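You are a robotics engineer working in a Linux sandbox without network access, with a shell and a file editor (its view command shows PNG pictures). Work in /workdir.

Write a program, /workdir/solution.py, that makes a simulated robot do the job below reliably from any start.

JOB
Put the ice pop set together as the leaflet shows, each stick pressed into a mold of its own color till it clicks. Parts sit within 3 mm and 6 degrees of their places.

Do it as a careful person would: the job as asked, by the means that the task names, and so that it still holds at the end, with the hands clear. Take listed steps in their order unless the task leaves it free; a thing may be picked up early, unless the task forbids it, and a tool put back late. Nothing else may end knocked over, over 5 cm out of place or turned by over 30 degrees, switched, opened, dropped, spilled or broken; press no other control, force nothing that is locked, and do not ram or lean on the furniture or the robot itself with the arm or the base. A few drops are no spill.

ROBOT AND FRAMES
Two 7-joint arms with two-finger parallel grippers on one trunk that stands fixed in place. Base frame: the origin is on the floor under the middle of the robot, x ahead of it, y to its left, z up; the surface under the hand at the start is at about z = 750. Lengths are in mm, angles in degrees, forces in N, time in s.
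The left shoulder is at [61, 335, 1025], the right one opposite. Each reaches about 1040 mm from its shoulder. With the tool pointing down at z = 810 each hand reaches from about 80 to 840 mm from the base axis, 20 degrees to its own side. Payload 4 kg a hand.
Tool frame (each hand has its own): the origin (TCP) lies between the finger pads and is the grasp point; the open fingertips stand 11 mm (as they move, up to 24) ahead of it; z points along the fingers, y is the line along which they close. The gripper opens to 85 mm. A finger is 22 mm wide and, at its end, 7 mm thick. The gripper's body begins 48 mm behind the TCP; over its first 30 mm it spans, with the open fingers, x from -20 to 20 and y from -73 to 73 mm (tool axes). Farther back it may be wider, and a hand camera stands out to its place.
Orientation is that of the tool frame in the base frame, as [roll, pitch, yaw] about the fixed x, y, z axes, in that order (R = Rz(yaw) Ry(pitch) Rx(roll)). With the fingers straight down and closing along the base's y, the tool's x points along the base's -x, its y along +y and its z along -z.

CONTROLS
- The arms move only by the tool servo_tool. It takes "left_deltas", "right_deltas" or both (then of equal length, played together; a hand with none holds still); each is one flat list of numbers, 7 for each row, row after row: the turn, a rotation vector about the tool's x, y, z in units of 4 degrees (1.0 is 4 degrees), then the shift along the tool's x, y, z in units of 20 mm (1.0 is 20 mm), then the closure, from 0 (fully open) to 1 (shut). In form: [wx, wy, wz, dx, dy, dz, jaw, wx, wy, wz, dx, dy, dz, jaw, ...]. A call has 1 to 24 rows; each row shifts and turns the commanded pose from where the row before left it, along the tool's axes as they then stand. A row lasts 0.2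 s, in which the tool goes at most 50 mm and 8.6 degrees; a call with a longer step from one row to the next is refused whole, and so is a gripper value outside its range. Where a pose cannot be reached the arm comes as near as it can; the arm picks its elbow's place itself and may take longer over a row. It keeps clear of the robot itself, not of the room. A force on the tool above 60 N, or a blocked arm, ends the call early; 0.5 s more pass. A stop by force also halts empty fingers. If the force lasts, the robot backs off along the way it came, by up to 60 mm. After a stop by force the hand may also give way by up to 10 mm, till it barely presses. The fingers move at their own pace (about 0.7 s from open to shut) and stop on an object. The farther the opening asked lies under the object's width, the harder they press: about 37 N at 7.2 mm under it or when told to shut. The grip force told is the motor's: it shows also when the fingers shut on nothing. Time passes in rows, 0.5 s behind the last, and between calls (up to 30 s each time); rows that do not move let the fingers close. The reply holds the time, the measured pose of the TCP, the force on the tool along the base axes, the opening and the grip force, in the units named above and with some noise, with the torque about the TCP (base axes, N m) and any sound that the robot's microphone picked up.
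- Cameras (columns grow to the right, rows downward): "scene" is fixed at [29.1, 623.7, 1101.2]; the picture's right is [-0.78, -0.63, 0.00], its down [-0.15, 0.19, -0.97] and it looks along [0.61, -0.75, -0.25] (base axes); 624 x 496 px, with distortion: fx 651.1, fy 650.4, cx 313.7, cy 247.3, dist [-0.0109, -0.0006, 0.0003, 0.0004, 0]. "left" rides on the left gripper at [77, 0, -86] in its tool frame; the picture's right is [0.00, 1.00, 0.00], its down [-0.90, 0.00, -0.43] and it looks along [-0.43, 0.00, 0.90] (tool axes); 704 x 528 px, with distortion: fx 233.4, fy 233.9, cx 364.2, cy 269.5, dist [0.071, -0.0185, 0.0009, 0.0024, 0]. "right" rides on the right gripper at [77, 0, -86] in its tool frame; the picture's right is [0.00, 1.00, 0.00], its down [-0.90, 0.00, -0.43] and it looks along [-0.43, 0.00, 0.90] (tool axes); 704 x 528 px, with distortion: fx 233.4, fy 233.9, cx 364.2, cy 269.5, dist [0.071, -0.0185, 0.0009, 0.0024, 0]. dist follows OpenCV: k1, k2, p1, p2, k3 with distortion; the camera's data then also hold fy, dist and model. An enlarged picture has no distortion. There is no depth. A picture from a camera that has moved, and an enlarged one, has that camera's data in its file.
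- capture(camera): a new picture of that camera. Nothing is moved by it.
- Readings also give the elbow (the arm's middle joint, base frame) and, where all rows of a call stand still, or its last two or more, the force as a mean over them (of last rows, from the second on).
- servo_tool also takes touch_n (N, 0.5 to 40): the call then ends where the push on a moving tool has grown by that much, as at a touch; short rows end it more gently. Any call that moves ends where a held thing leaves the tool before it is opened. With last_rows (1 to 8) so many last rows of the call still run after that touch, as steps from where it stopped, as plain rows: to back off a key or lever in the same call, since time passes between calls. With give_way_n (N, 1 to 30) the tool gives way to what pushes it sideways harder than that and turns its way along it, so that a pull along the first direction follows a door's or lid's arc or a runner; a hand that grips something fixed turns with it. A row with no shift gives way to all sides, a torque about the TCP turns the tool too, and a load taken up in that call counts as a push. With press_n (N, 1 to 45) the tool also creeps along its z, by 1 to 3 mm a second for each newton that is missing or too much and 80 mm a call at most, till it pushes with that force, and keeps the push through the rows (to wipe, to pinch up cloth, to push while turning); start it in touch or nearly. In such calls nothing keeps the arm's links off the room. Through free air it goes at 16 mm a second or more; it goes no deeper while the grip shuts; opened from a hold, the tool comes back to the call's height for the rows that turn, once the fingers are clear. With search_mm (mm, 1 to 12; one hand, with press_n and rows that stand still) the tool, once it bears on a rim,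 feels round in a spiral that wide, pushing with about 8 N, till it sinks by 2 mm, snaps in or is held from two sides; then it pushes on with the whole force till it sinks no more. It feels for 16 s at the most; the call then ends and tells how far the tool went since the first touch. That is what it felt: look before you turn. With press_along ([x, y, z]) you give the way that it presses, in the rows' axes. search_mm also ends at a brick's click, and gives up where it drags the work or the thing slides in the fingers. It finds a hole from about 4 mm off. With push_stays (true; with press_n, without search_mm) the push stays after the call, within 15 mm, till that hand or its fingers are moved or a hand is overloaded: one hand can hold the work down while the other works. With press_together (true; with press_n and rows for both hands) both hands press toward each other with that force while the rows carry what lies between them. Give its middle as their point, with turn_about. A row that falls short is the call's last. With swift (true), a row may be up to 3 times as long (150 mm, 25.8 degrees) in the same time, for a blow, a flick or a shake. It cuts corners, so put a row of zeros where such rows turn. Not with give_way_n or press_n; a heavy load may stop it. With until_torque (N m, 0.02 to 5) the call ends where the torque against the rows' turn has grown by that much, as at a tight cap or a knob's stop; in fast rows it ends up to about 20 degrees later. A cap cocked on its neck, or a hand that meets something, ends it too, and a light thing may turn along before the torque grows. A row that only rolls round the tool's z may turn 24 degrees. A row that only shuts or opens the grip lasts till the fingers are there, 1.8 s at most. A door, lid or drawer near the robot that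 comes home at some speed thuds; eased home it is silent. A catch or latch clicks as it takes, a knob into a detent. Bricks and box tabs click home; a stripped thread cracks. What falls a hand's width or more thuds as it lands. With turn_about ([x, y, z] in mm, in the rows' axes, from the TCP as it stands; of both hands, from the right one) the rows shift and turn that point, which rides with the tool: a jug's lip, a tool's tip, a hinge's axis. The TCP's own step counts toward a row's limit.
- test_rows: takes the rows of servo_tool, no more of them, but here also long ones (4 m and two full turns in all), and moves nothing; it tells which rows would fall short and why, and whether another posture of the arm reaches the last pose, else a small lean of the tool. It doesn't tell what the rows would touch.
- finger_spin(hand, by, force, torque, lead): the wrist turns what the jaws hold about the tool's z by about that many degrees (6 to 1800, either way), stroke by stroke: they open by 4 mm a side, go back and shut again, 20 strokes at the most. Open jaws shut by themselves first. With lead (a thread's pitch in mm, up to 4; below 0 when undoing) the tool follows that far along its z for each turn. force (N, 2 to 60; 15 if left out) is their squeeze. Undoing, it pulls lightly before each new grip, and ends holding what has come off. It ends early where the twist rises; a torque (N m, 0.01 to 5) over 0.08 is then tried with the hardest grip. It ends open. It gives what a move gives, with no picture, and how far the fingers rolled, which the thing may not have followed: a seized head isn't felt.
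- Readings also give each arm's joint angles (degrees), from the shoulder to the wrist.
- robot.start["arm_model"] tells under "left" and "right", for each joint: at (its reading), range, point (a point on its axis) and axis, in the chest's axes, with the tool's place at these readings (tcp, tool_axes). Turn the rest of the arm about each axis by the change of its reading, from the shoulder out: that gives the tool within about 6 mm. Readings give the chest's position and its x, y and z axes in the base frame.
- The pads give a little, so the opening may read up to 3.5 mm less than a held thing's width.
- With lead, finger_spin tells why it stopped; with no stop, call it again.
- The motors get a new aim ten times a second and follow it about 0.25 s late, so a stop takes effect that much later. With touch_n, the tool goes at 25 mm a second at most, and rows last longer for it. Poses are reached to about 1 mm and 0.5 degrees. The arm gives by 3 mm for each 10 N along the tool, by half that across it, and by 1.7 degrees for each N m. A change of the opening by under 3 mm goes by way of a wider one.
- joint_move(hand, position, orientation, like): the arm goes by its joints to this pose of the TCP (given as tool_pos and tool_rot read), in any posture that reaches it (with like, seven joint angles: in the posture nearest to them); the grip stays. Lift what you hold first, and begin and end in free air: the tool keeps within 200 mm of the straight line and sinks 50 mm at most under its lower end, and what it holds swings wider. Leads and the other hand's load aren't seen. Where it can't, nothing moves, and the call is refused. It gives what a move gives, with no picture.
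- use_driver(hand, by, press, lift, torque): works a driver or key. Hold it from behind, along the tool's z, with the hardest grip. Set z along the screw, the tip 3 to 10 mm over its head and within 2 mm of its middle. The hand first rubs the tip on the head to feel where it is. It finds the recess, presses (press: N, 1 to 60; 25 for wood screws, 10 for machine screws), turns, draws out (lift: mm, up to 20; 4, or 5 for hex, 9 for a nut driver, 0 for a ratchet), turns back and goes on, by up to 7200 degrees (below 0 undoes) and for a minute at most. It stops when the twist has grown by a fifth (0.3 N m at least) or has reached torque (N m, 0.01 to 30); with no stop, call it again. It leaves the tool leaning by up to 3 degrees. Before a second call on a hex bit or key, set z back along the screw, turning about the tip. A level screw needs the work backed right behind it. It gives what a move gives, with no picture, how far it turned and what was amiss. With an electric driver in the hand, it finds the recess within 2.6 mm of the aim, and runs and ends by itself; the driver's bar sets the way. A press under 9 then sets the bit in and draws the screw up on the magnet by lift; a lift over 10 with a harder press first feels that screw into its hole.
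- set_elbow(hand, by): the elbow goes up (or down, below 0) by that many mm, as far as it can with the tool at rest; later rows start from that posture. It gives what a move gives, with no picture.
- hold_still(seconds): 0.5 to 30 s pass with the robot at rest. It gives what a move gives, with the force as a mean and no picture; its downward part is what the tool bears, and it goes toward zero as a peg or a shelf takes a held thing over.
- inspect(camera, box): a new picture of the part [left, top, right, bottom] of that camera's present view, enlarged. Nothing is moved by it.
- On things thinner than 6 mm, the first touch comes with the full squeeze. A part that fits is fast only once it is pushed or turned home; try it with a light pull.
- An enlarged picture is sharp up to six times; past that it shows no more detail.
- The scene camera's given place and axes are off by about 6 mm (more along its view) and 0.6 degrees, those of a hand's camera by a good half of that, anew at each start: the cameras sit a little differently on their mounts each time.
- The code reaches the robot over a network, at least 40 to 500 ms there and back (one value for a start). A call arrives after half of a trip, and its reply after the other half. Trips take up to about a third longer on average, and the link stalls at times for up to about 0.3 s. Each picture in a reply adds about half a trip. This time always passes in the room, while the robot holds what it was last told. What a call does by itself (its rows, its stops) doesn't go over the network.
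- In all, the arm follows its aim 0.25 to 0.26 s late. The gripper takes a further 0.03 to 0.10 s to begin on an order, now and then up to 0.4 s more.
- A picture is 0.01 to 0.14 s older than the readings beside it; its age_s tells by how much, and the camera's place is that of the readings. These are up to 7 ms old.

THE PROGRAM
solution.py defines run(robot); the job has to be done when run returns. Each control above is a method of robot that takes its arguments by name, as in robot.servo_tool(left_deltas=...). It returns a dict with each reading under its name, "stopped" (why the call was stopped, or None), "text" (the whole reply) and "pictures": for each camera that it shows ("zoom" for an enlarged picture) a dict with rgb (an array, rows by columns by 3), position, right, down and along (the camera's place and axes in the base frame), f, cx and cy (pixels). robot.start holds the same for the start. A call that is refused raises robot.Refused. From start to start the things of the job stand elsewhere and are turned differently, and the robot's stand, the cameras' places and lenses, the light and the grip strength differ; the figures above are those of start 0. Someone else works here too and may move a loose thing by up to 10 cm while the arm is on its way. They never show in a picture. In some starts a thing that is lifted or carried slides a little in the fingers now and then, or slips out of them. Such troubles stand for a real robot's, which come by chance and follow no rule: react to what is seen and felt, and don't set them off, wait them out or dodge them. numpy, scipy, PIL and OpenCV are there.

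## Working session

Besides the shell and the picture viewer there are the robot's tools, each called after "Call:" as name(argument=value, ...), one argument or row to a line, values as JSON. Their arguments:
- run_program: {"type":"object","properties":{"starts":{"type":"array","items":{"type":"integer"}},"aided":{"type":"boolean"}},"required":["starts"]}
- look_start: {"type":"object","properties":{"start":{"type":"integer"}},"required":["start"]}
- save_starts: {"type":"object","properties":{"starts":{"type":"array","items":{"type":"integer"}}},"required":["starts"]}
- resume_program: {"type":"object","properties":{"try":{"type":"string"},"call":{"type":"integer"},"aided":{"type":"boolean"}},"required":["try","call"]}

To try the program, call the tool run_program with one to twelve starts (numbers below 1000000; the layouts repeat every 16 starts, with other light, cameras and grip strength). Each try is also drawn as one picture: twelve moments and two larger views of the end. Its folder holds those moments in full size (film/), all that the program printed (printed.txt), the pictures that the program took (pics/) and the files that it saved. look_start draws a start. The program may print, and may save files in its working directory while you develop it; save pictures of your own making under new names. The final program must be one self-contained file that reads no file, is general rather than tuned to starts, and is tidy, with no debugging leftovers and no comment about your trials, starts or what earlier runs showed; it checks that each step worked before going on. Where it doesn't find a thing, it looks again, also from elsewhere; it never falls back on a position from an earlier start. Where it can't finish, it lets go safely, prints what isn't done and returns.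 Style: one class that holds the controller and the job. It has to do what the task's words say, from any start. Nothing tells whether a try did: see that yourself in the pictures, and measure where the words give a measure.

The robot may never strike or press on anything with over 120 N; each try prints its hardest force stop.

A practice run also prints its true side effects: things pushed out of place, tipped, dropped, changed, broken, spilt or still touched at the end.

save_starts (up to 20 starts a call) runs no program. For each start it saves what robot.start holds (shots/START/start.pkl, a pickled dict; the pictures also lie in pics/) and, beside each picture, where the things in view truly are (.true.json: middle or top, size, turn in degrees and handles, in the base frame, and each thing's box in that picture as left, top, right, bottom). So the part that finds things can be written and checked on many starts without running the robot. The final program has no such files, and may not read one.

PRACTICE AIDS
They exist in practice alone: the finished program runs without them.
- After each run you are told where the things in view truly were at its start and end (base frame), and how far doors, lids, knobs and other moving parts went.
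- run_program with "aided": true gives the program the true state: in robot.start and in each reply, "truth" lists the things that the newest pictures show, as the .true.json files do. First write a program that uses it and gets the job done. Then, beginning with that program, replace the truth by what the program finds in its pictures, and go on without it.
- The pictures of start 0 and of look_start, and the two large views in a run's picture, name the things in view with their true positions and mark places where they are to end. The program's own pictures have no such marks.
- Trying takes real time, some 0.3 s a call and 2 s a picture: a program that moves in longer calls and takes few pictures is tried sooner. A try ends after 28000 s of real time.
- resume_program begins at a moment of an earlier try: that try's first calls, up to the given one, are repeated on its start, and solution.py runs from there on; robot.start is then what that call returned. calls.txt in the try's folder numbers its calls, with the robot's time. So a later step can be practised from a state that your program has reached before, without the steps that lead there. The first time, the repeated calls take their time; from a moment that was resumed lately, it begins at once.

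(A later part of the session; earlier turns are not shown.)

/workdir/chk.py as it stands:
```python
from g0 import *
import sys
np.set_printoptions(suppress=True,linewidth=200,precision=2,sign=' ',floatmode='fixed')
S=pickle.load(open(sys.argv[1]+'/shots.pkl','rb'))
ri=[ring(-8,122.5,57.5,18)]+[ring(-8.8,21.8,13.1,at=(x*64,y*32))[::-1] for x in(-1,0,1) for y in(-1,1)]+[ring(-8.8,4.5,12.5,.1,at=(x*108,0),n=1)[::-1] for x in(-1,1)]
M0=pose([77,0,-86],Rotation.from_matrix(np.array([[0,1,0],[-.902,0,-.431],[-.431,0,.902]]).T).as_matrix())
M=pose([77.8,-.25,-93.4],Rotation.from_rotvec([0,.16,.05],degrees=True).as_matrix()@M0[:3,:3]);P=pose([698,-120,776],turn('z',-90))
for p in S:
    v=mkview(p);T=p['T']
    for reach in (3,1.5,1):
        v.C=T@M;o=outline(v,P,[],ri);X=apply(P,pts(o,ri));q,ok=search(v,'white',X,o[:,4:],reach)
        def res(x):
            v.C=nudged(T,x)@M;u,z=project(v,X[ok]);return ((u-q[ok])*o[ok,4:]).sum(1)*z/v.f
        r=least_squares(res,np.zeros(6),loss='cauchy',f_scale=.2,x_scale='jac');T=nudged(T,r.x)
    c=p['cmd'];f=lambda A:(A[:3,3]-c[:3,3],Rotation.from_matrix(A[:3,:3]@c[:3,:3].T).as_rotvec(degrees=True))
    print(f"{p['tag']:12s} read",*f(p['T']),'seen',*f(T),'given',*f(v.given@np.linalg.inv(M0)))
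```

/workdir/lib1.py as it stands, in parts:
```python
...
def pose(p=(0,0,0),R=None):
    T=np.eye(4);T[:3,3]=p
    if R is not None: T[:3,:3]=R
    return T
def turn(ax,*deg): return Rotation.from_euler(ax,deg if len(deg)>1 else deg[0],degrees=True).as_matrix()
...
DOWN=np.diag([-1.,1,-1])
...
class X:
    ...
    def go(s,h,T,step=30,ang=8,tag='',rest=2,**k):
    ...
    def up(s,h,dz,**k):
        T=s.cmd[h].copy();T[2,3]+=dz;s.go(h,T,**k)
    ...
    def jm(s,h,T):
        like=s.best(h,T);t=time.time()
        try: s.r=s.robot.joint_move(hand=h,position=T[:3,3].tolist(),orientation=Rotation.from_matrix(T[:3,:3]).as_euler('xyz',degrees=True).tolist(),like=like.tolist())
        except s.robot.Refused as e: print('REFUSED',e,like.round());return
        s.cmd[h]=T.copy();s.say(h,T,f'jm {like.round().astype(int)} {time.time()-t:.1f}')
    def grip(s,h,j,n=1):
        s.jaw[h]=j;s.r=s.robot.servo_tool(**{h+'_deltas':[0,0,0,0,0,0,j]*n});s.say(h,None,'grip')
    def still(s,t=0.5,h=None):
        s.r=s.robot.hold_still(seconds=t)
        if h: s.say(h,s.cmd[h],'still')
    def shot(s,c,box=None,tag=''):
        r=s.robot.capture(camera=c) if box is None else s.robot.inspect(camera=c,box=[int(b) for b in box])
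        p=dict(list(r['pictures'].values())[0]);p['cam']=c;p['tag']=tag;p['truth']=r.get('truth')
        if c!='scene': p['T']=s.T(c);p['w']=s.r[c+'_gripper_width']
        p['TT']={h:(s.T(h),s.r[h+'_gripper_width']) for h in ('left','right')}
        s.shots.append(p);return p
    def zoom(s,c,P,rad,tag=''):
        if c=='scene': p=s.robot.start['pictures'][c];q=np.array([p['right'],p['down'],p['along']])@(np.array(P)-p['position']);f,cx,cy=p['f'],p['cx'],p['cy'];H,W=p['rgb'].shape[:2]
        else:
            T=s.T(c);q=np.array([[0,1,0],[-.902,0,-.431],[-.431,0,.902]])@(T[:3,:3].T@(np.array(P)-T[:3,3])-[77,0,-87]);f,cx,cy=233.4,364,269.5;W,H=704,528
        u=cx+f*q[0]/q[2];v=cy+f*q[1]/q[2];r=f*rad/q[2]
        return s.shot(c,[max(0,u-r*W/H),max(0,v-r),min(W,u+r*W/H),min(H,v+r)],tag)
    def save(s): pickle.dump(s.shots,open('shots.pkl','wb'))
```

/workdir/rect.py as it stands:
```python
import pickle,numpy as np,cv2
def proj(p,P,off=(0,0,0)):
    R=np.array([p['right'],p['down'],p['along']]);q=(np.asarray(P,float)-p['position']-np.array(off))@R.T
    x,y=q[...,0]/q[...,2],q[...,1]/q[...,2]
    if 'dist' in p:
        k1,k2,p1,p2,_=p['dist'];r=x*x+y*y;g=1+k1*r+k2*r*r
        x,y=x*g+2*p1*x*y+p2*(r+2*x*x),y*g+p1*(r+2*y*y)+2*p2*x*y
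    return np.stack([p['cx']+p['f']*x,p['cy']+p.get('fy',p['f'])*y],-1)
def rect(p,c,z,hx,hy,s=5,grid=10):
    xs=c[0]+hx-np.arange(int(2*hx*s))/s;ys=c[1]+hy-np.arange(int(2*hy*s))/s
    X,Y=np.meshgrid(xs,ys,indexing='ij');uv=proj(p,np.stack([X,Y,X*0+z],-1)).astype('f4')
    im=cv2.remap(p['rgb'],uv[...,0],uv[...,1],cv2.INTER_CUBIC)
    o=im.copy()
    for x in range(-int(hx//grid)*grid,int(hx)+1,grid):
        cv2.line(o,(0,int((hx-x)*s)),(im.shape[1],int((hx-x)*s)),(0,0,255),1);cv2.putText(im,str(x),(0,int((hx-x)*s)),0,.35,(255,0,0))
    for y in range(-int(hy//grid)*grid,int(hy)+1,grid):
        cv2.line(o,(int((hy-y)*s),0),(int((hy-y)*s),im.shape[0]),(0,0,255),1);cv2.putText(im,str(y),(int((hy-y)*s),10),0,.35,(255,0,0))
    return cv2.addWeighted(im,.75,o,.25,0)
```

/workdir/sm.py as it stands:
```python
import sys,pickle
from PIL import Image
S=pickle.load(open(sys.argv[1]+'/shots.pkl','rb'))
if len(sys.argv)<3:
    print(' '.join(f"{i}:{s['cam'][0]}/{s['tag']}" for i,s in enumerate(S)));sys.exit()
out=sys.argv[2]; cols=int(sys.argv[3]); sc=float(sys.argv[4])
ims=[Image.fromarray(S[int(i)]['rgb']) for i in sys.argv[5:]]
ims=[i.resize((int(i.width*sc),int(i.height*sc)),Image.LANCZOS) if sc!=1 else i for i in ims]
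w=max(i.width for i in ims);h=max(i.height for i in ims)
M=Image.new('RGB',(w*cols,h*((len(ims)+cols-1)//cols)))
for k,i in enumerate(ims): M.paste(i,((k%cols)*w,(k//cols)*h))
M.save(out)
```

```bash
cd /workdir; python3 chk.py runs/006_start0
```

```text
jm           read [-0.20 -0.10  0.10] [ 0.10 -0.00 -0.20] seen [-0.05  0.00 -0.21] [ 0.03  0.02 -0.26] given [-0.08 -0.48  1.91] [ 0.03 -0.01 -0.25]
-10/5        read [-0.10 -0.10  0.20] [ 0.10 -0.00 -0.20] seen [-0.17  0.03 -0.01] [ 0.02  0.01 -0.24] given [-0.18 -0.71  2.11] [ 0.03 -0.01 -0.27]
-40/20       read [ 0.60 -0.20  0.10] [ 0.10 -0.00 -0.20] seen [ 0.83 -0.46 -0.22] [ 0.09  0.12 -0.21] given [ 0.72 -0.69  2.01] [ 0.04 -0.01 -0.26]
40/20        read [ 0.90  1.10  1.00] [ 0.10 -0.00 -0.20] seen [ 1.11  1.04  0.67] [ 0.03  0.07 -0.23] given [ 0.93  0.27  2.83] [ 0.02 -0.02 -0.27]
-40/4        read [ 0.20  0.50  0.70] [ 0.10 -0.00 -0.20] seen [ 0.54  0.29  0.52] [ 0.06  0.14 -0.22] given [ 0.10 -0.13  2.90] [ 0.01 -0.00 -0.26]
10/5         read [-0.10  0.60  0.50] [ 0.10 -0.00 -0.20] seen [ 0.05  0.39  0.15] [ 0.06  0.05 -0.20] given [-0.11 -0.18  2.29] [ 0.04  0.00 -0.25]
-10/5        read [-0.50  1.10  0.50] [ 0.10 -0.00 -0.20] seen [-0.20  0.91  0.16] [ 0.07  0.13 -0.21] given [-0.73  0.41  2.37] [ 0.03  0.02 -0.26]
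[0.5, 0, 0]  read [-0.60  0.30  0.40] [ 0.10 -0.00 -0.20] seen [-0.11  0.23 -0.01] [ 0.06  0.14 -0.21] given [-0.42 -0.32  2.38] [ 0.02  0.02 -0.26]
[0.5, 0, 0]  read [-0.10  0.90  0.30] [ 0.10 -0.00 -0.20] seen [ 0.11  0.81 -0.01] [ 0.08  0.12 -0.20] given [-0.30  0.21  2.00] [ 0.04 -0.00 -0.26]
[0.5, 0, 0]  read [-0.50  0.90  0.40] [ 0.10 -0.00 -0.20] seen [-0.37  0.80  0.08] [ 0.08  0.12 -0.20] given [-0.78  0.21  2.11] [ 0.04 -0.01 -0.26]
[-1, 0, 0]   read [-0.30  0.50  0.50] [ 0.10 -0.00 -0.20] seen [-0.08  0.21  0.21] [ 0.08  0.13 -0.22] given [-0.26 -0.40  2.44] [ 0.03 -0.03 -0.26]
[0, 0.5, 0]  read [ 0.80  0.60 -0.40] [ 0.10 -0.00 -0.20] seen [ 1.20  0.58 -0.77] [ 0.06  0.08 -0.21] given [ 0.98  0.32  1.39] [ 0.04  0.01 -0.25]
[0, 0.5, 0]  read [ 0.90  0.10 -0.20] [ 0.10 -0.00 -0.20] seen [ 1.21  0.10 -0.65] [ 0.06  0.06 -0.21] given [ 1.00 -0.28  1.50] [ 0.04  0.00 -0.25]
[0, -1, 0]   read [ 0.80 -0.20 -0.60] [ 0.10 -0.00 -0.20] seen [ 0.97 -0.25 -1.00] [ 0.08  0.10 -0.22] given [ 0.59 -0.60  1.29] [ 0.04  0.00 -0.27]
[0, 0, 0]    read [ 0.80 -0.10 -0.60] [ 0.10 -0.00 -0.20] seen [ 0.98 -0.19 -0.95] [ 0.07  0.10 -0.22] given [ 0.60 -0.60  1.40] [ 0.04 -0.00 -0.26]
[0, 0, 0]    read [ 0.80 -0.10 -0.60] [ 0.10 -0.00 -0.20] seen [ 0.98 -0.23 -0.97] [ 0.07  0.10 -0.22] given [ 0.60 -0.60  1.40] [ 0.04 -0.00 -0.26]
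rz           read [ 0.00 -0.70 -0.60] [ 0.10  0.00  0.10] seen [ 0.32 -0.71 -0.88] [ 0.04  0.11  0.08] given [-0.00 -1.23  1.30] [ 0.03 -0.00  0.04]
rz           read [-0.10 -0.70 -0.80] [ 0.10  0.00 -0.10] seen [ 0.37 -0.73 -1.01] [ 0.04  0.18 -0.12] given [-0.12 -1.24  1.18] [ 0.02  0.01 -0.15]
rz           read [ 0.00 -0.70 -0.80] [ 0.10  0.00 -0.30] seen [ 0.36 -0.73 -0.99] [ 0.04  0.17 -0.32] given [-0.11 -1.23  1.19] [ 0.03  0.01 -0.36]
rz           read [-0.10 -0.70 -0.80] [ 0.10  0.00  0.00] seen [ 0.21 -0.75 -1.04] [ 0.05  0.13 -0.01] given [-0.23 -1.17  1.08] [ 0.02  0.01 -0.05]
jm           read [-0.20 -0.40  0.20] [ 0.10  0.00  0.00] seen [ 0.19 -0.71 -0.00] [ 0.04  0.11 -0.01] given [-0.01 -1.15  2.30] [ 0.04  0.00 -0.06]
jm-5         read [ 0.10 -0.40  0.50] [ 0.10  0.00  0.00] seen [ 0.17 -0.59  0.25] [ 0.08  0.12 -0.00] given [-0.08 -1.06  2.53] [ 0.03 -0.02 -0.06]
jm-5         read [ 0.00 -0.10  0.50] [ 0.10  0.00  0.00] seen [ 0.23 -0.23  0.02] [ 0.04  0.09 -0.01] given [ 0.01 -0.75  2.22] [ 0.03 -0.01 -0.05]
jm-5         read [-0.10  0.20  0.40] [ 0.10  0.00  0.00] seen [ 0.29  0.02 -0.01] [ 0.05  0.12 -0.02] given [ 0.12 -0.53  2.42] [ 0.04 -0.02 -0.05]
```

```bash
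cd /workdir; cat lib1.py > solution.py; cat >> solution.py <<'E'
def run(robot):
    s0=pickle.load(open('/workdir/shots/0/start.pkl','rb'))
    print([k for k in robot.start if not k.startswith(('left','right'))])
    robot.start['arm_model']=s0['arm_model'];robot.start['pictures']=s0['pictures']
    x=X(robot)
    try: exp(x)
    finally: x.save()
def tr(x,*w): print([(t['name'][:3]+t['name'][-5:],t['centre'],t['yaw'],t['tilt']) for t in x.shots[-1]['truth'] if any(a in t['name'] for a in w) and t['centre'][2]>806])
def lift(T,d): return pose(T[:3,3]+[0,0,d],T[:3,:3])
def exp(x):
    h='right';x.jaw={'left':.7,'right':.7};R=turn('z',-90)@DOWN
    x.jm(h,pose([698,-120,900],R));x.jm(h,pose([698,-120,830],R));x.go(h,pose([698,-120,798],R),step=5);x.grip(h,1);x.up(h,120,step=15);x.still(.5,h);x.shot(h,tag='plate')
    x.jm(h,pose([538,-120,905],R));x.jm(h,pose([538,-120,893],R));x.still();x.shot(h,tag='over');x.zoom('scene',[538,-120,840],110)
    x.up(h,-22,step=2,touch_n=10,tag='touch');x.still(.5,h);x.grip(h,.7);x.up(h,80);x.zoom('scene',[538,-120,840],110);tr(x,'plate')
    x.jm(h,pose([400,-400,1000],DOWN))
    h='left'
    for c,yaw,hole,dz in(([629,146],92,[570,-120],14),([704,170],135,[506,-56],0)):
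        R=turn('z',yaw)@DOWN;x.grip(h,.45)
        x.jm(h,pose(c+[950],R));x.jm(h,pose(c+[885],R));x.go(h,pose(c+[860],R),step=5);x.grip(h,1);x.up(h,110,step=20);x.shot(h,tag='mold')
        R=turn('z',90)@DOWN
        x.jm(h,pose(hole+[970],R));x.jm(h,pose(hole+[950],R));x.shot(h,tag='over')
        x.up(h,-78+dz+(2 if dz else 0),step=5,touch_n=8,tag='touch');x.still(.5,h);x.grip(h,.56 if dz else .5);x.up(h,80);x.zoom('scene',[538,-120,840],110);tr(x,'mold')
    x.jm(h,pose([400,400,1050],DOWN))
    h='right'
    for c,yaw,hole in(([410,-464,768.6],2,[570,-120]),([421,-326,768.6],-134,[506,-56])):
        S=pose(c,turn('z',yaw)@turn('x',104))
        G=pose([0,18,26],np.array([[0,0,1],[-1,0,0],[0,-1,0]]).T);T=S@G;x.grip(h,.55)
        x.jm(h,lift(T,150));x.jm(h,lift(T,30));x.go(h,T,step=4,touch_n=8);x.grip(h,1);x.up(h,200,step=20);x.shot(h,tag='stick');x.zoom(h,(x.T(h)@np.linalg.inv(G))[:3,3],45,'stick')
        T=pose(hole+[860],turn('z',90))@G
        x.jm(h,lift(T,120));x.jm(h,lift(T,60));x.still();x.shot(h,tag='over');x.zoom('scene',hole+[890],70)
        x.go(h,lift(T,10),step=10);x.zoom('scene',hole+[870],45)
        x.up(h,-12,step=1,touch_n=5,tag='touch');x.still(.5,h)
        for i in range(7):
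            x.up(h,-1.5,step=1,tag='push')
            if 'click' in x.r['text']: break
        x.zoom('scene',hole+[870],45);x.shot(h,tag='in');tr(x,'stick')
        x.grip(h,.6);x.up(h,100);x.zoom('scene',hole+[870],45);tr(x,'stick')
E
```

```text
(no output)
```

Call:
resume_program(
  try="runs/004_start0",
  call=78,
  aided=true,
)

```text
start 0: the program ran to its end; ended at 312 s after 108 calls; force stops 0; side effects: none; picture: runs/007_start0/film.png
truly, at the start (base frame, mm): blue stand leg middle [693.0, 55.0, 804.0], turned -90.0 degrees; blue stand leg middle [693.0, -295.0, 804.0], turned -90.0 degrees; white rack plate middle [698.0, -120.0, 776.0], turned -90.0 degrees; red ice pop mold middle [628.0, 247.0, 805.0], turned 63.0 degrees; yellow ice pop mold middle [694.0, 100.0, 805.0], turned -161.0 degrees; green ice pop mold middle [396.0, 115.0, 763.0], turned 78.0 degrees; green ice pop mold middle [704.0, 170.0, 805.0], turned 135.0 degrees; red ice pop mold middle [530.0, 294.0, 805.0], turned -165.0 degrees; yellow ice pop mold middle [629.0, 146.0, 805.0], turned 92.0 degrees; red ice pop stick middle [525.0, -292.0, 779.0], turned -171.0 degrees; yellow ice pop stick middle [636.0, -350.0, 779.0], turned -112.0 degrees; green ice pop stick middle [421.0, -326.0, 767.0], turned -134.0 degrees; green ice pop stick middle [414.0, -91.0, 766.0], turned -56.0 degrees; red ice pop stick middle [387.0, -159.0, 766.0], turned -14.0 degrees; yellow ice pop stick middle [410.0, -464.0, 767.0], turned 2.0 degrees; ice pop stand foot middle [538.0, -120.0, 775.0], turned -90.0 degrees
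truly, at the end (base frame, mm): blue stand leg middle [539.0, -12.0, 810.0], turned -90.0 degrees; blue stand leg middle [539.0, -228.0, 810.0], turned -90.0 degrees; white rack plate middle [539.0, -119.0, 852.0], turned -90.0 degrees; red ice pop mold middle [628.0, 247.0, 805.0], turned 63.0 degrees; yellow ice pop mold middle [694.0, 100.0, 805.0], turned -162.0 degrees; green ice pop mold middle [396.0, 115.0, 763.0], turned 78.0 degrees; green ice pop mold middle [508.0, -55.0, 817.0], turned 91.0 degrees; red ice pop mold middle [530.0, 294.0, 805.0], turned -165.0 degrees; yellow ice pop mold middle [571.0, -119.0, 817.0], turned 90.0 degrees; red ice pop stick middle [525.0, -292.0, 779.0], turned -171.0 degrees; yellow ice pop stick middle [636.0, -350.0, 779.0], turned -112.0 degrees; green ice pop stick middle [508.0, -56.0, 858.0], turned 90.0 degrees; green ice pop stick middle [414.0, -91.0, 766.0], turned -57.0 degrees; red ice pop stick middle [387.0, -159.0, 766.0], turned -14.0 degrees; yellow ice pop stick middle [565.0, -180.0, 851.0], turned 100.0 degrees; ice pop stand foot middle [538.0, -120.0, 775.0], turned -90.0 degrees
9  36 -32 134  78  31  45] F [-0.38, -0.09, -0.14] w 38.0 0.0  
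grip r 273.6 [398.7, -305.6, 779.1]  q [ -9  36 -32 134  78  31  45] F [-0.12, -0.11, 0.03] w 22.2 36.8  
 r 276.7 [401.1, -304.5, 979.8] err [1.4 1.  0. ] [-0.1  0.1 -0. ] q [-40  11 -62 116  27  56 100] F [0.02, -0.23, 0.45] w 22.2 37.5  
jm [ 67  45   0 135 -67 -90   0] 20.7 r 288.3 [487.6, -56.2, 1006.2] err [-0.4 -0.2  0.2] [-0.  -0.3  0.2] q [ 67  46   1 135 -66 -90  -1] F [-0.4, 0.7, -0.8] w 22.2 36.9  
jm [ 75  57  11 133 -68 -85 -13] 3.4 r 289.8 [487.6, -56.1, 945.9] err [-0.4 -0.1 -0.1] [-0.1 -0.1 -0. ] q [ 76  57  12 133 -68 -84 -13] F [-0.1, 0.3, -1.0] w 22.2 37.0  
 r 293.2 [488.2, -55.9, 900.2] err [0.2 0.1 4.2] [ 0.  -0.5 -0.2] q [ 76  66  12 130 -69 -86 -18] F [-0.31, -0.04, 6.54] w 22.2 36.8  
touch r 296.9 [487.5, -56.8, 887.7] err [-0.5 -0.8  3.7] [ 0.  -0.6 -0.1] q [ 76  68  12 130 -69 -86 -20] F [0.55, 0.03, 6.68] w 22.2 37.3  
still r 298.0 [487.5, -56.8, 887.7] err [-0.5 -0.8  3.7] [ 0.  -0.6 -0.1] q [ 76  68  12 130 -69 -86 -20] F [0.37, 0.0, 6.82] w 22.2 36.3  
push r 299.4 [487.5, -56.4, 885.4] err [-0.5 -0.4  2.9] [-0.  -0.6 -0.1] q [ 76  68  11 129 -70 -86 -20] F [0.09, 0.15, 6.92] w 22.2 37.2 ['heard: snap'] 
push r 300.8 [488.0, -56.1, 884.4] err [ 0.  -0.1  3.4] [-0.  -0.6 -0.1] q [ 76  69  12 129 -70 -86 -20] F [-1.31, 0.3, 8.46] w 22.2 36.8  
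push r 302.3 [488.1, -56.2, 884.4] err [ 0.1 -0.2  4.9] [-0.  -0.6 -0.2] q [ 76  69  12 129 -70 -86 -20] F [-1.02, 0.0, 8.52] w 22.2 36.8  
push r 303.7 [488.0, -56.1, 884.2] err [ 0.  -0.1  6.2] [-0.  -0.9 -0.2] q [ 76  69  12 129 -70 -87 -20] F [-1.74, 0.08, 11.72] w 22.2 36.8  
push r 305.1 [487.8, -56.0, 884.0] err [-0.2 -0.   7.5] [-0.  -1.1 -0.2] q [ 76  69  12 129 -70 -87 -20] F [-2.4, -0.07, 15.15] w 22.2 37.3  
push r 306.6 [487.8, -55.9, 883.9] err [-0.2  0.1  8.9] [-0.  -1.3 -0.2] q [ 76  69  12 129 -70 -87 -20] F [-2.7, 0.07, 16.73] w 22.2 36.6  
push r 308.0 [488.0, -55.4, 883.7] err [ 0.   0.6 10.2] [-0.  -1.5 -0.3] q [ 76  69  12 128 -70 -87 -20] F [-5.17, -0.44, 20.49] w 22.2 36.7  
[('grestick', [508.0, -55.0, 857.0], 90.0, 1), ('yelstick', [564.0, -180.0, 852.0], 100.0, 84)]
grip r 310.2 [487.8, -55.7, 884.2]  q [ 76  69  12 129 -70 -87 -20] F [-0.08, -0.17, 0.68] w 33.5 0.0  
 r 312.1 [488.9, -57.0, 973.1] err [ 0.9 -1.  -0.4] [ 0.2 -0.1 -0.3] q [ 77  52  14 134 -67 -82 -10] F [0.04, -0.12, 0.21] w 33.5 0.0  
[('grestick', [508.0, -56.0, 858.0], 90.0, 0), ('yelstick', [565.0, -180.0, 851.0], 100.0, 86)]
```

```bash
cd /workdir; R=runs/007_start0; grep -v '^jm' $R/printed.txt | sed 's/q \[[^]]*\]//' | cut -c1-210 | head -42;  grep '^jm' $R/printed.txt | sed 's/ F .*//' | tail -8; python3 sm.py $R
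```

```text
['stopped', 'text', 'time', 'chest position', 'chest axes', 'truth', 'pictures', 'arm_model']
 r 122.4 [698.1, -120.5, 797.9] err [ 0.1 -0.5 -0.1] [-0.1  0.  -0. ]  F [-0.07, 0.0, 0.26] w 26.3 0.2  
grip r 123.6 [698.2, -120.5, 798.1]   F [-0.09, 0.25, 0.13] w 10.1 36.8  
 r 126.2 [696.0, -121.7, 917.1] err [-2.  -1.7 -0.9] [-0.1  0.  -0. ]  F [0.14, -0.06, -0.84] w 10.1 36.6  
still r 127.3 [696.0, -121.7, 917.1] err [-2.  -1.7 -0.9] [-0.1  0.  -0. ]  F [-0.19, 0.0, -1.0] w 10.1 37.4  
touch r 136.0 [537.6, -119.1, 874.1] err [-0.4  0.9  3.1] [-0.1 -0.   0.1]  F [-0.07, -0.69, 4.64] w 10.1 36.8  
still r 137.1 [537.6, -119.1, 874.1] err [-0.4  0.9  3.1] [-0.1 -0.   0.1]  F [0.24, -0.48, 4.72] w 10.1 36.9  
grip r 138.6 [537.6, -119.3, 874.2]   F [0.14, 0.55, 0.13] w 25.4 0.0  
 r 140.2 [539.8, -118.9, 949.4] err [ 1.8  1.1 -1.6] [-0.1  0.1  0.1]  F [-0.24, -0.07, 0.69] w 25.4 0.0  
[('whiplate', [538.0, -119.0, 852.0], -90.0, 0)]
grip l 147.0 [450.2, 300.1, 1050.0]   F [-0.28, -0.1, -0.15] w 46.6 0.1  
 l 155.6 [628.6, 146.4, 860.1] err [-0.4  0.4  0.1] [-0.2 -0.   0.1]  F [0.08, 0.09, -0.06] w 46.6 0.0  
grip l 156.9 [628.5, 146.3, 860.2]   F [-0.01, -0.06, 0.2] w 30.5 36.7  
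 l 159.1 [629.5, 147.2, 970.1] err [0.5 1.2 0.1] [0.1 0.1 0. ]  F [-0.05, -0.22, 0.49] w 30.5 37.1  
touch l 166.6 [570.7, -120.2, 888.2] err [ 0.7 -0.2  0.2] [ 0.1 -0.1  0.2]  F [-0.16, 0.09, -0.02] w 30.5 37.1  
still l 167.7 [570.7, -120.2, 888.5] err [ 0.7 -0.2  0.5] [ 0.1 -0.1  0.2]  F [-0.05, 0.05, -0.11] w 30.5 36.8  
grip l 168.8 [570.7, -120.3, 888.6]   F [0.0, -0.24, -0.14] w 37.3 0.1  
 l 170.4 [570.2, -119.7, 968.1] err [0.2 0.3 0.1] [ 0.  -0.1  0.2]  F [-0.11, 0.09, 0.82] w 37.3 0.0  
[('yel mold', [570.0, -119.0, 817.0], 89.0, 0)]
grip l 171.6 [570.2, -119.7, 967.7]   F [0.16, -0.05, -0.32] w 47.4 0.1  
 l 177.0 [704.5, 170.1, 860.0] err [0.5 0.1 0. ] [-0.1  0.1 -0.1]  F [-0.39, 0.01, 0.0] w 47.5 0.1  
grip l 178.2 [704.5, 170.0, 860.3]   F [0.02, 0.24, 0.08] w 30.3 37.1  
 l 180.5 [702.9, 171.7, 971.0] err [-1.1  1.7  1. ] [-0.1  0.1 -0.1]  F [-0.03, -0.1, -0.06] w 30.3 37.3  
touch l 188.3 [507.0, -54.7, 872.2] err [1.  1.3 0.2] [ 0.  -0.2  0.1]  F [-0.17, -0.13, 2.3] w 30.3 36.8  
still l 189.4 [507.0, -54.7, 872.2] err [1.  1.3 0.2] [ 0.  -0.2  0.1]  F [-0.06, 0.13, 2.49] w 30.3 37.0  
grip l 190.4 [506.8, -54.6, 870.7]   F [0.29, 0.26, 0.07] w 42.3 0.1  
 l 192.0 [503.9, -53.9, 951.2] err [-2.1  2.1 -0.8] [ 0.  -0.2  0.1]  F [-0.07, 0.0, 0.99] w 42.3 0.1  
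[('gre mold', [507.0, -54.0, 817.0], 90.0, 0), ('yel mold', [570.0, -119.0, 817.0], 89.0, 0)]
grip r 203.4 [400.1, -400.0, 1000.0]   F [-0.02, 0.01, -0.33] w 38.0 0.1  
 r 220.0 [409.9, -493.6, 780.4] err [-1.1 -0.   0.6] [0.1 0.2 0. ]  F [-0.08, 0.0, -0.44] w 38.0 0.0  
grip r 221.2 [409.9, -493.7, 780.6]   F [0.2, -0.1, 0.55] w 21.8 37.2  
 r 224.2 [410.5, -494.2, 979.8] err [-0.5 -0.6  0. ] [0.1 0.1 0. ]  F [-0.42, 0.25, 0.57] w 21.8 36.8  
solution.py:98: UserWarning: Gimbal lock detected. Setting third angle to zero since it is not possible to uniquely determine all angles.
  try: exp(x)
REFUSED it found no way there; nothing moved [ 59.  46.  14. 138. -49. -85. -10.]
REFUSED it found no way there; nothing moved [ 58.  58.  11. 137. -51. -91. -17.]
 r 234.9 [532.8, -177.1, 912.1] err [-19.2 -57.1  16.1] [10.4 12.3 -8.9]  F [-2.0, -5.5, 6.4] w 22.9 37.2 ['right hand out of reach, approached as far as the arm can: row 12 (row 12: joint 6, 7 at its end (1 is
touch r 237.3 [533.7, -176.2, 911.1] err [-18.3 -56.2  27.1] [10.4 11.9 -9. ]  F [-0.8, -0.8, 2.3] w 22.9 36.1 ['right hand out of reach, approached as far as the arm can: row 8 (row 8: joint 6, 7 at its end (1
still r 238.4 [533.7, -176.3, 911.1] err [ 0.  -0.1  0. ] [ 0.1  0.1 -0.1]  F [-0.25, -0.51, 1.6] w 22.9 36.6  
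push r 239.8 [534.0, -176.0, 911.0] err [0.3 0.2 1.4] [-0.   0.2  0. ]  F [-1.4, -1.29, 3.25] w 22.5 36.5  
push r 241.2 [534.8, -176.5, 910.0] err [ 1.1 -0.3  1.9] [0.  0.1 0. ]  F [-1.24, -1.34, 5.17] w 22.5 36.4  
push r 242.7 [535.1, -176.7, 909.4] err [ 1.4 -0.5  2.8] [ 0.1 -0.1 -0.1]  F [-0.79, -1.27, 7.59] w 22.5 36.9  
jm [ 35  43 -14  61  10  77  43] 1.9 l 183.8 [506.1, -55.7, 949.6] err [ 0.1  0.3 -0.4] [ 0.1 -0.2  0.1] q [ 34  43 -14  61  10  76  43]
jm [  51   21   85   99  -21   79 -142] 11.2 l 202.4 [399.8, 400.4, 1050.2] err [-0.2  0.4  0.2] [ 0.2  0.1 -0.2] q [  56   19   89  101  -19   79 -142]
jm [-71  33 -56 101  15  65 -77] 14.1 r 215.3 [411.2, -494.0, 929.9] err [ 0.2 -0.4  0.1] [ 0.1 -0.2 -0. ] q [-67  33 -50 100  13  64 -73]
jm [-56  39 -32 109  11  44 -68] 3.4 r 217.1 [411.5, -493.1, 809.2] err [ 0.5  0.5 -0.6] [0.2 0.2 0. ] q [-54  40 -29 108   9  44 -66]
jm [-24  12 -45 124  30  46  95] 15.0 r 267.0 [400.3, -305.0, 929.5] err [ 0.6  0.5 -0.3] [-0.3 -0.   0.2] q [-24  14 -46 122  32  47  94]
jm [-15  31 -40 133  67  35  55] 3.2 r 269.8 [400.0, -305.6, 810.2] err [ 0.3 -0.1  0.4] [-0.1  0.1 -0. ] q [-14  32 -38 132  67  34  56]
jm [ 67  45   0 135 -67 -90   0] 20.7 r 288.3 [487.6, -56.2, 1006.2] err [-0.4 -0.2  0.2] [-0.  -0.3  0.2] q [ 67  46   1 135 -66 -90  -1]
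jm [ 75  57  11 133 -68 -85 -13] 3.4 r 289.8 [487.6, -56.1, 945.9] err [-0.4 -0.1 -0.1] [-0.1 -0.1 -0. ] q [ 76  57  12 133 -68 -84 -13]
0:r/plate 1:r/over 2:s/ 3:s/ 4:l/mold 5:l/over 6:s/ 7:l/mold 8:l/over 9:s/ 10:r/stick 11:r/stick 12:r/over 13:s/ 14:s/ 15:s/ 16:r/in 17:s/ 18:r/stick 19:r/stick 20:r/over 21:s/ 22:s/ 23:s/ 24:r/in 25:s/
```

```bash
cd /workdir; R=runs/007_start0; python3 sm.py $R v/a.png 3 .66 0 1 3 5 7 8 18 19 20 21 22 25
```

```text
(no output)
```

View /workdir/v/a.png

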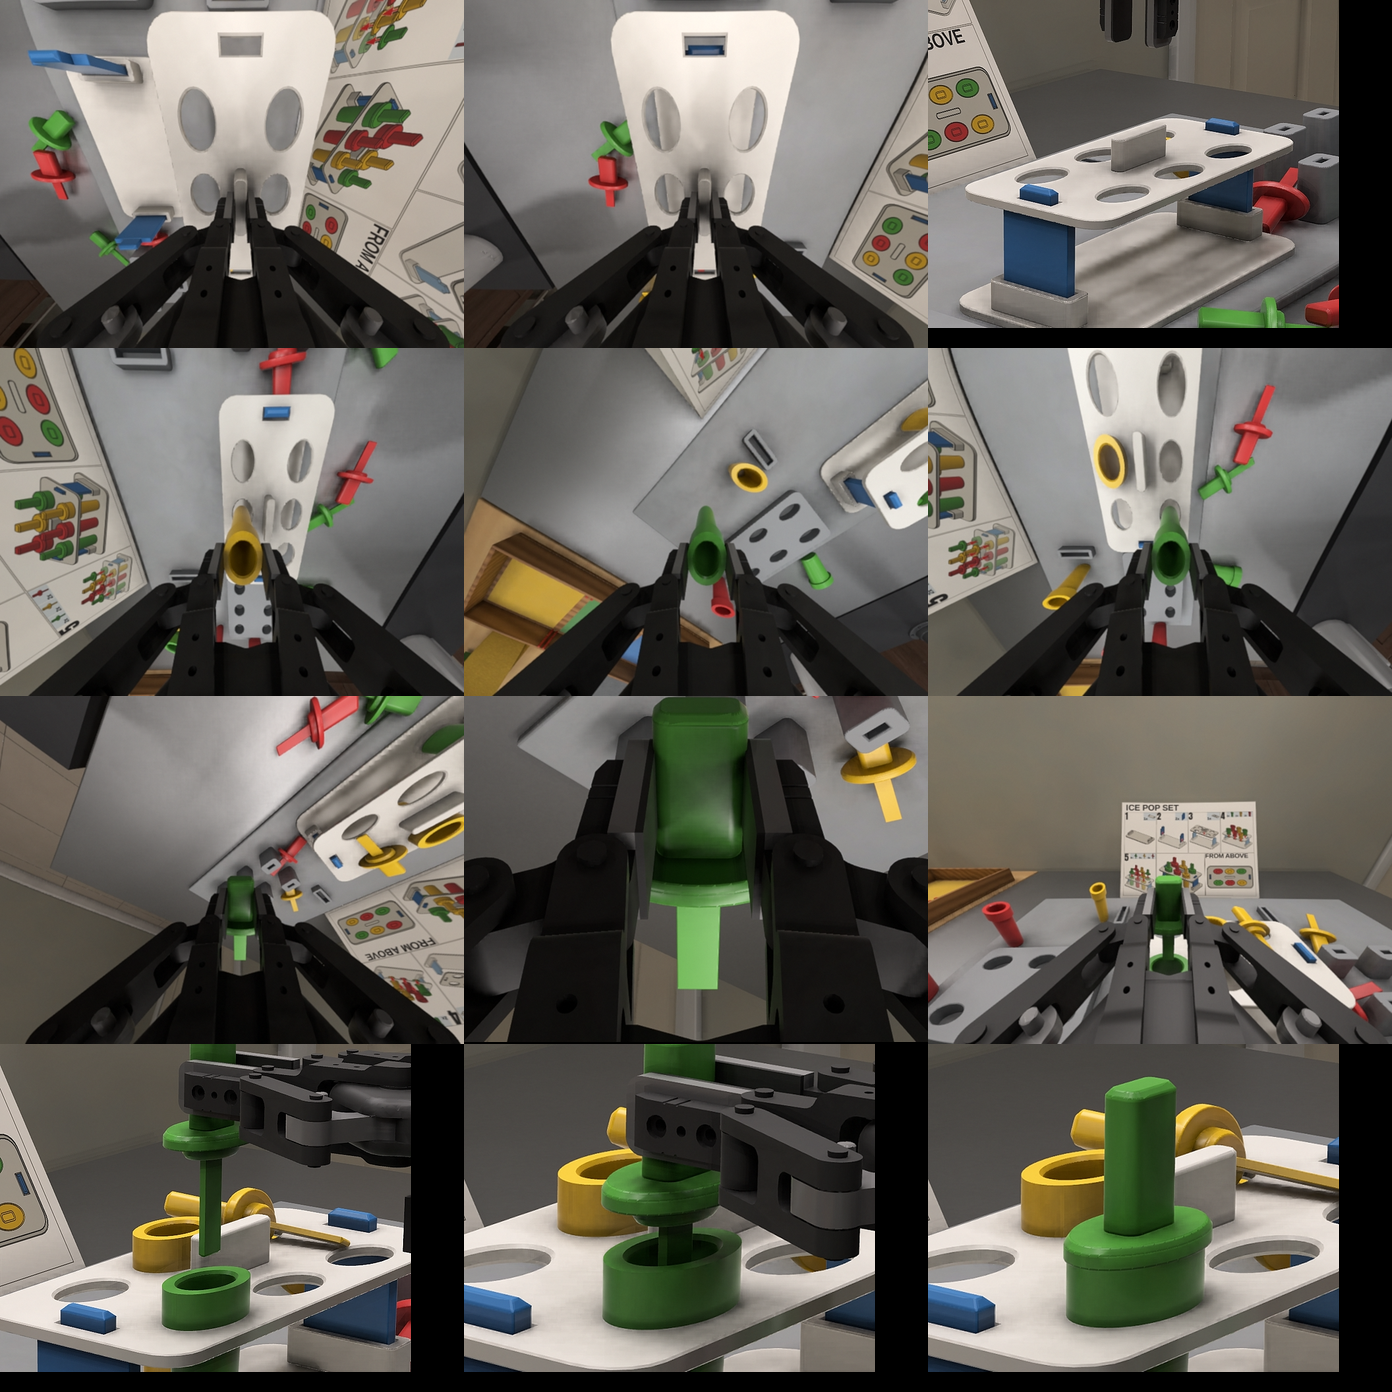

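```bash
cd /workdir; cat > b.py <<'E'
from rect import *
from g0 import pose,Rotation
S=pickle.load(open('runs/003_start0/shots.pkl','rb'))
R0=Rotation.from_matrix(np.array([[0,1,0],[-.902,0,-.431],[-.431,0,.902]]).T).as_matrix()
M={'right':pose([77.8,-.25,-93.4],Rotation.from_rotvec([0,.16,.05],degrees=True).as_matrix()@R0),'left':pose([75.7,-2.2,-83.8],R0)}
def cal(p):
    C=p['T']@M[p['cam']];return dict(p,position=C[:3,3],right=C[:3,0],down=C[:3,1],along=C[:3,2])
if __name__=='__main__':
    a=np.hstack([rect(cal(S[26]),[618,130],762,200,250,1.5,grid=20),rect(cal(S[18]),[618,-370],762,200,250,1.5,grid=20)])
    b=np.hstack([rect(cal(S[26]),[538,130],784,90,125,3),rect(cal(S[19]),[538,-370],808,90,125,3)])
    cv2.imwrite('v/a.png',np.vstack([a,b])[...,::-1])
E
python3 b.py
```

```text
(no output)
```

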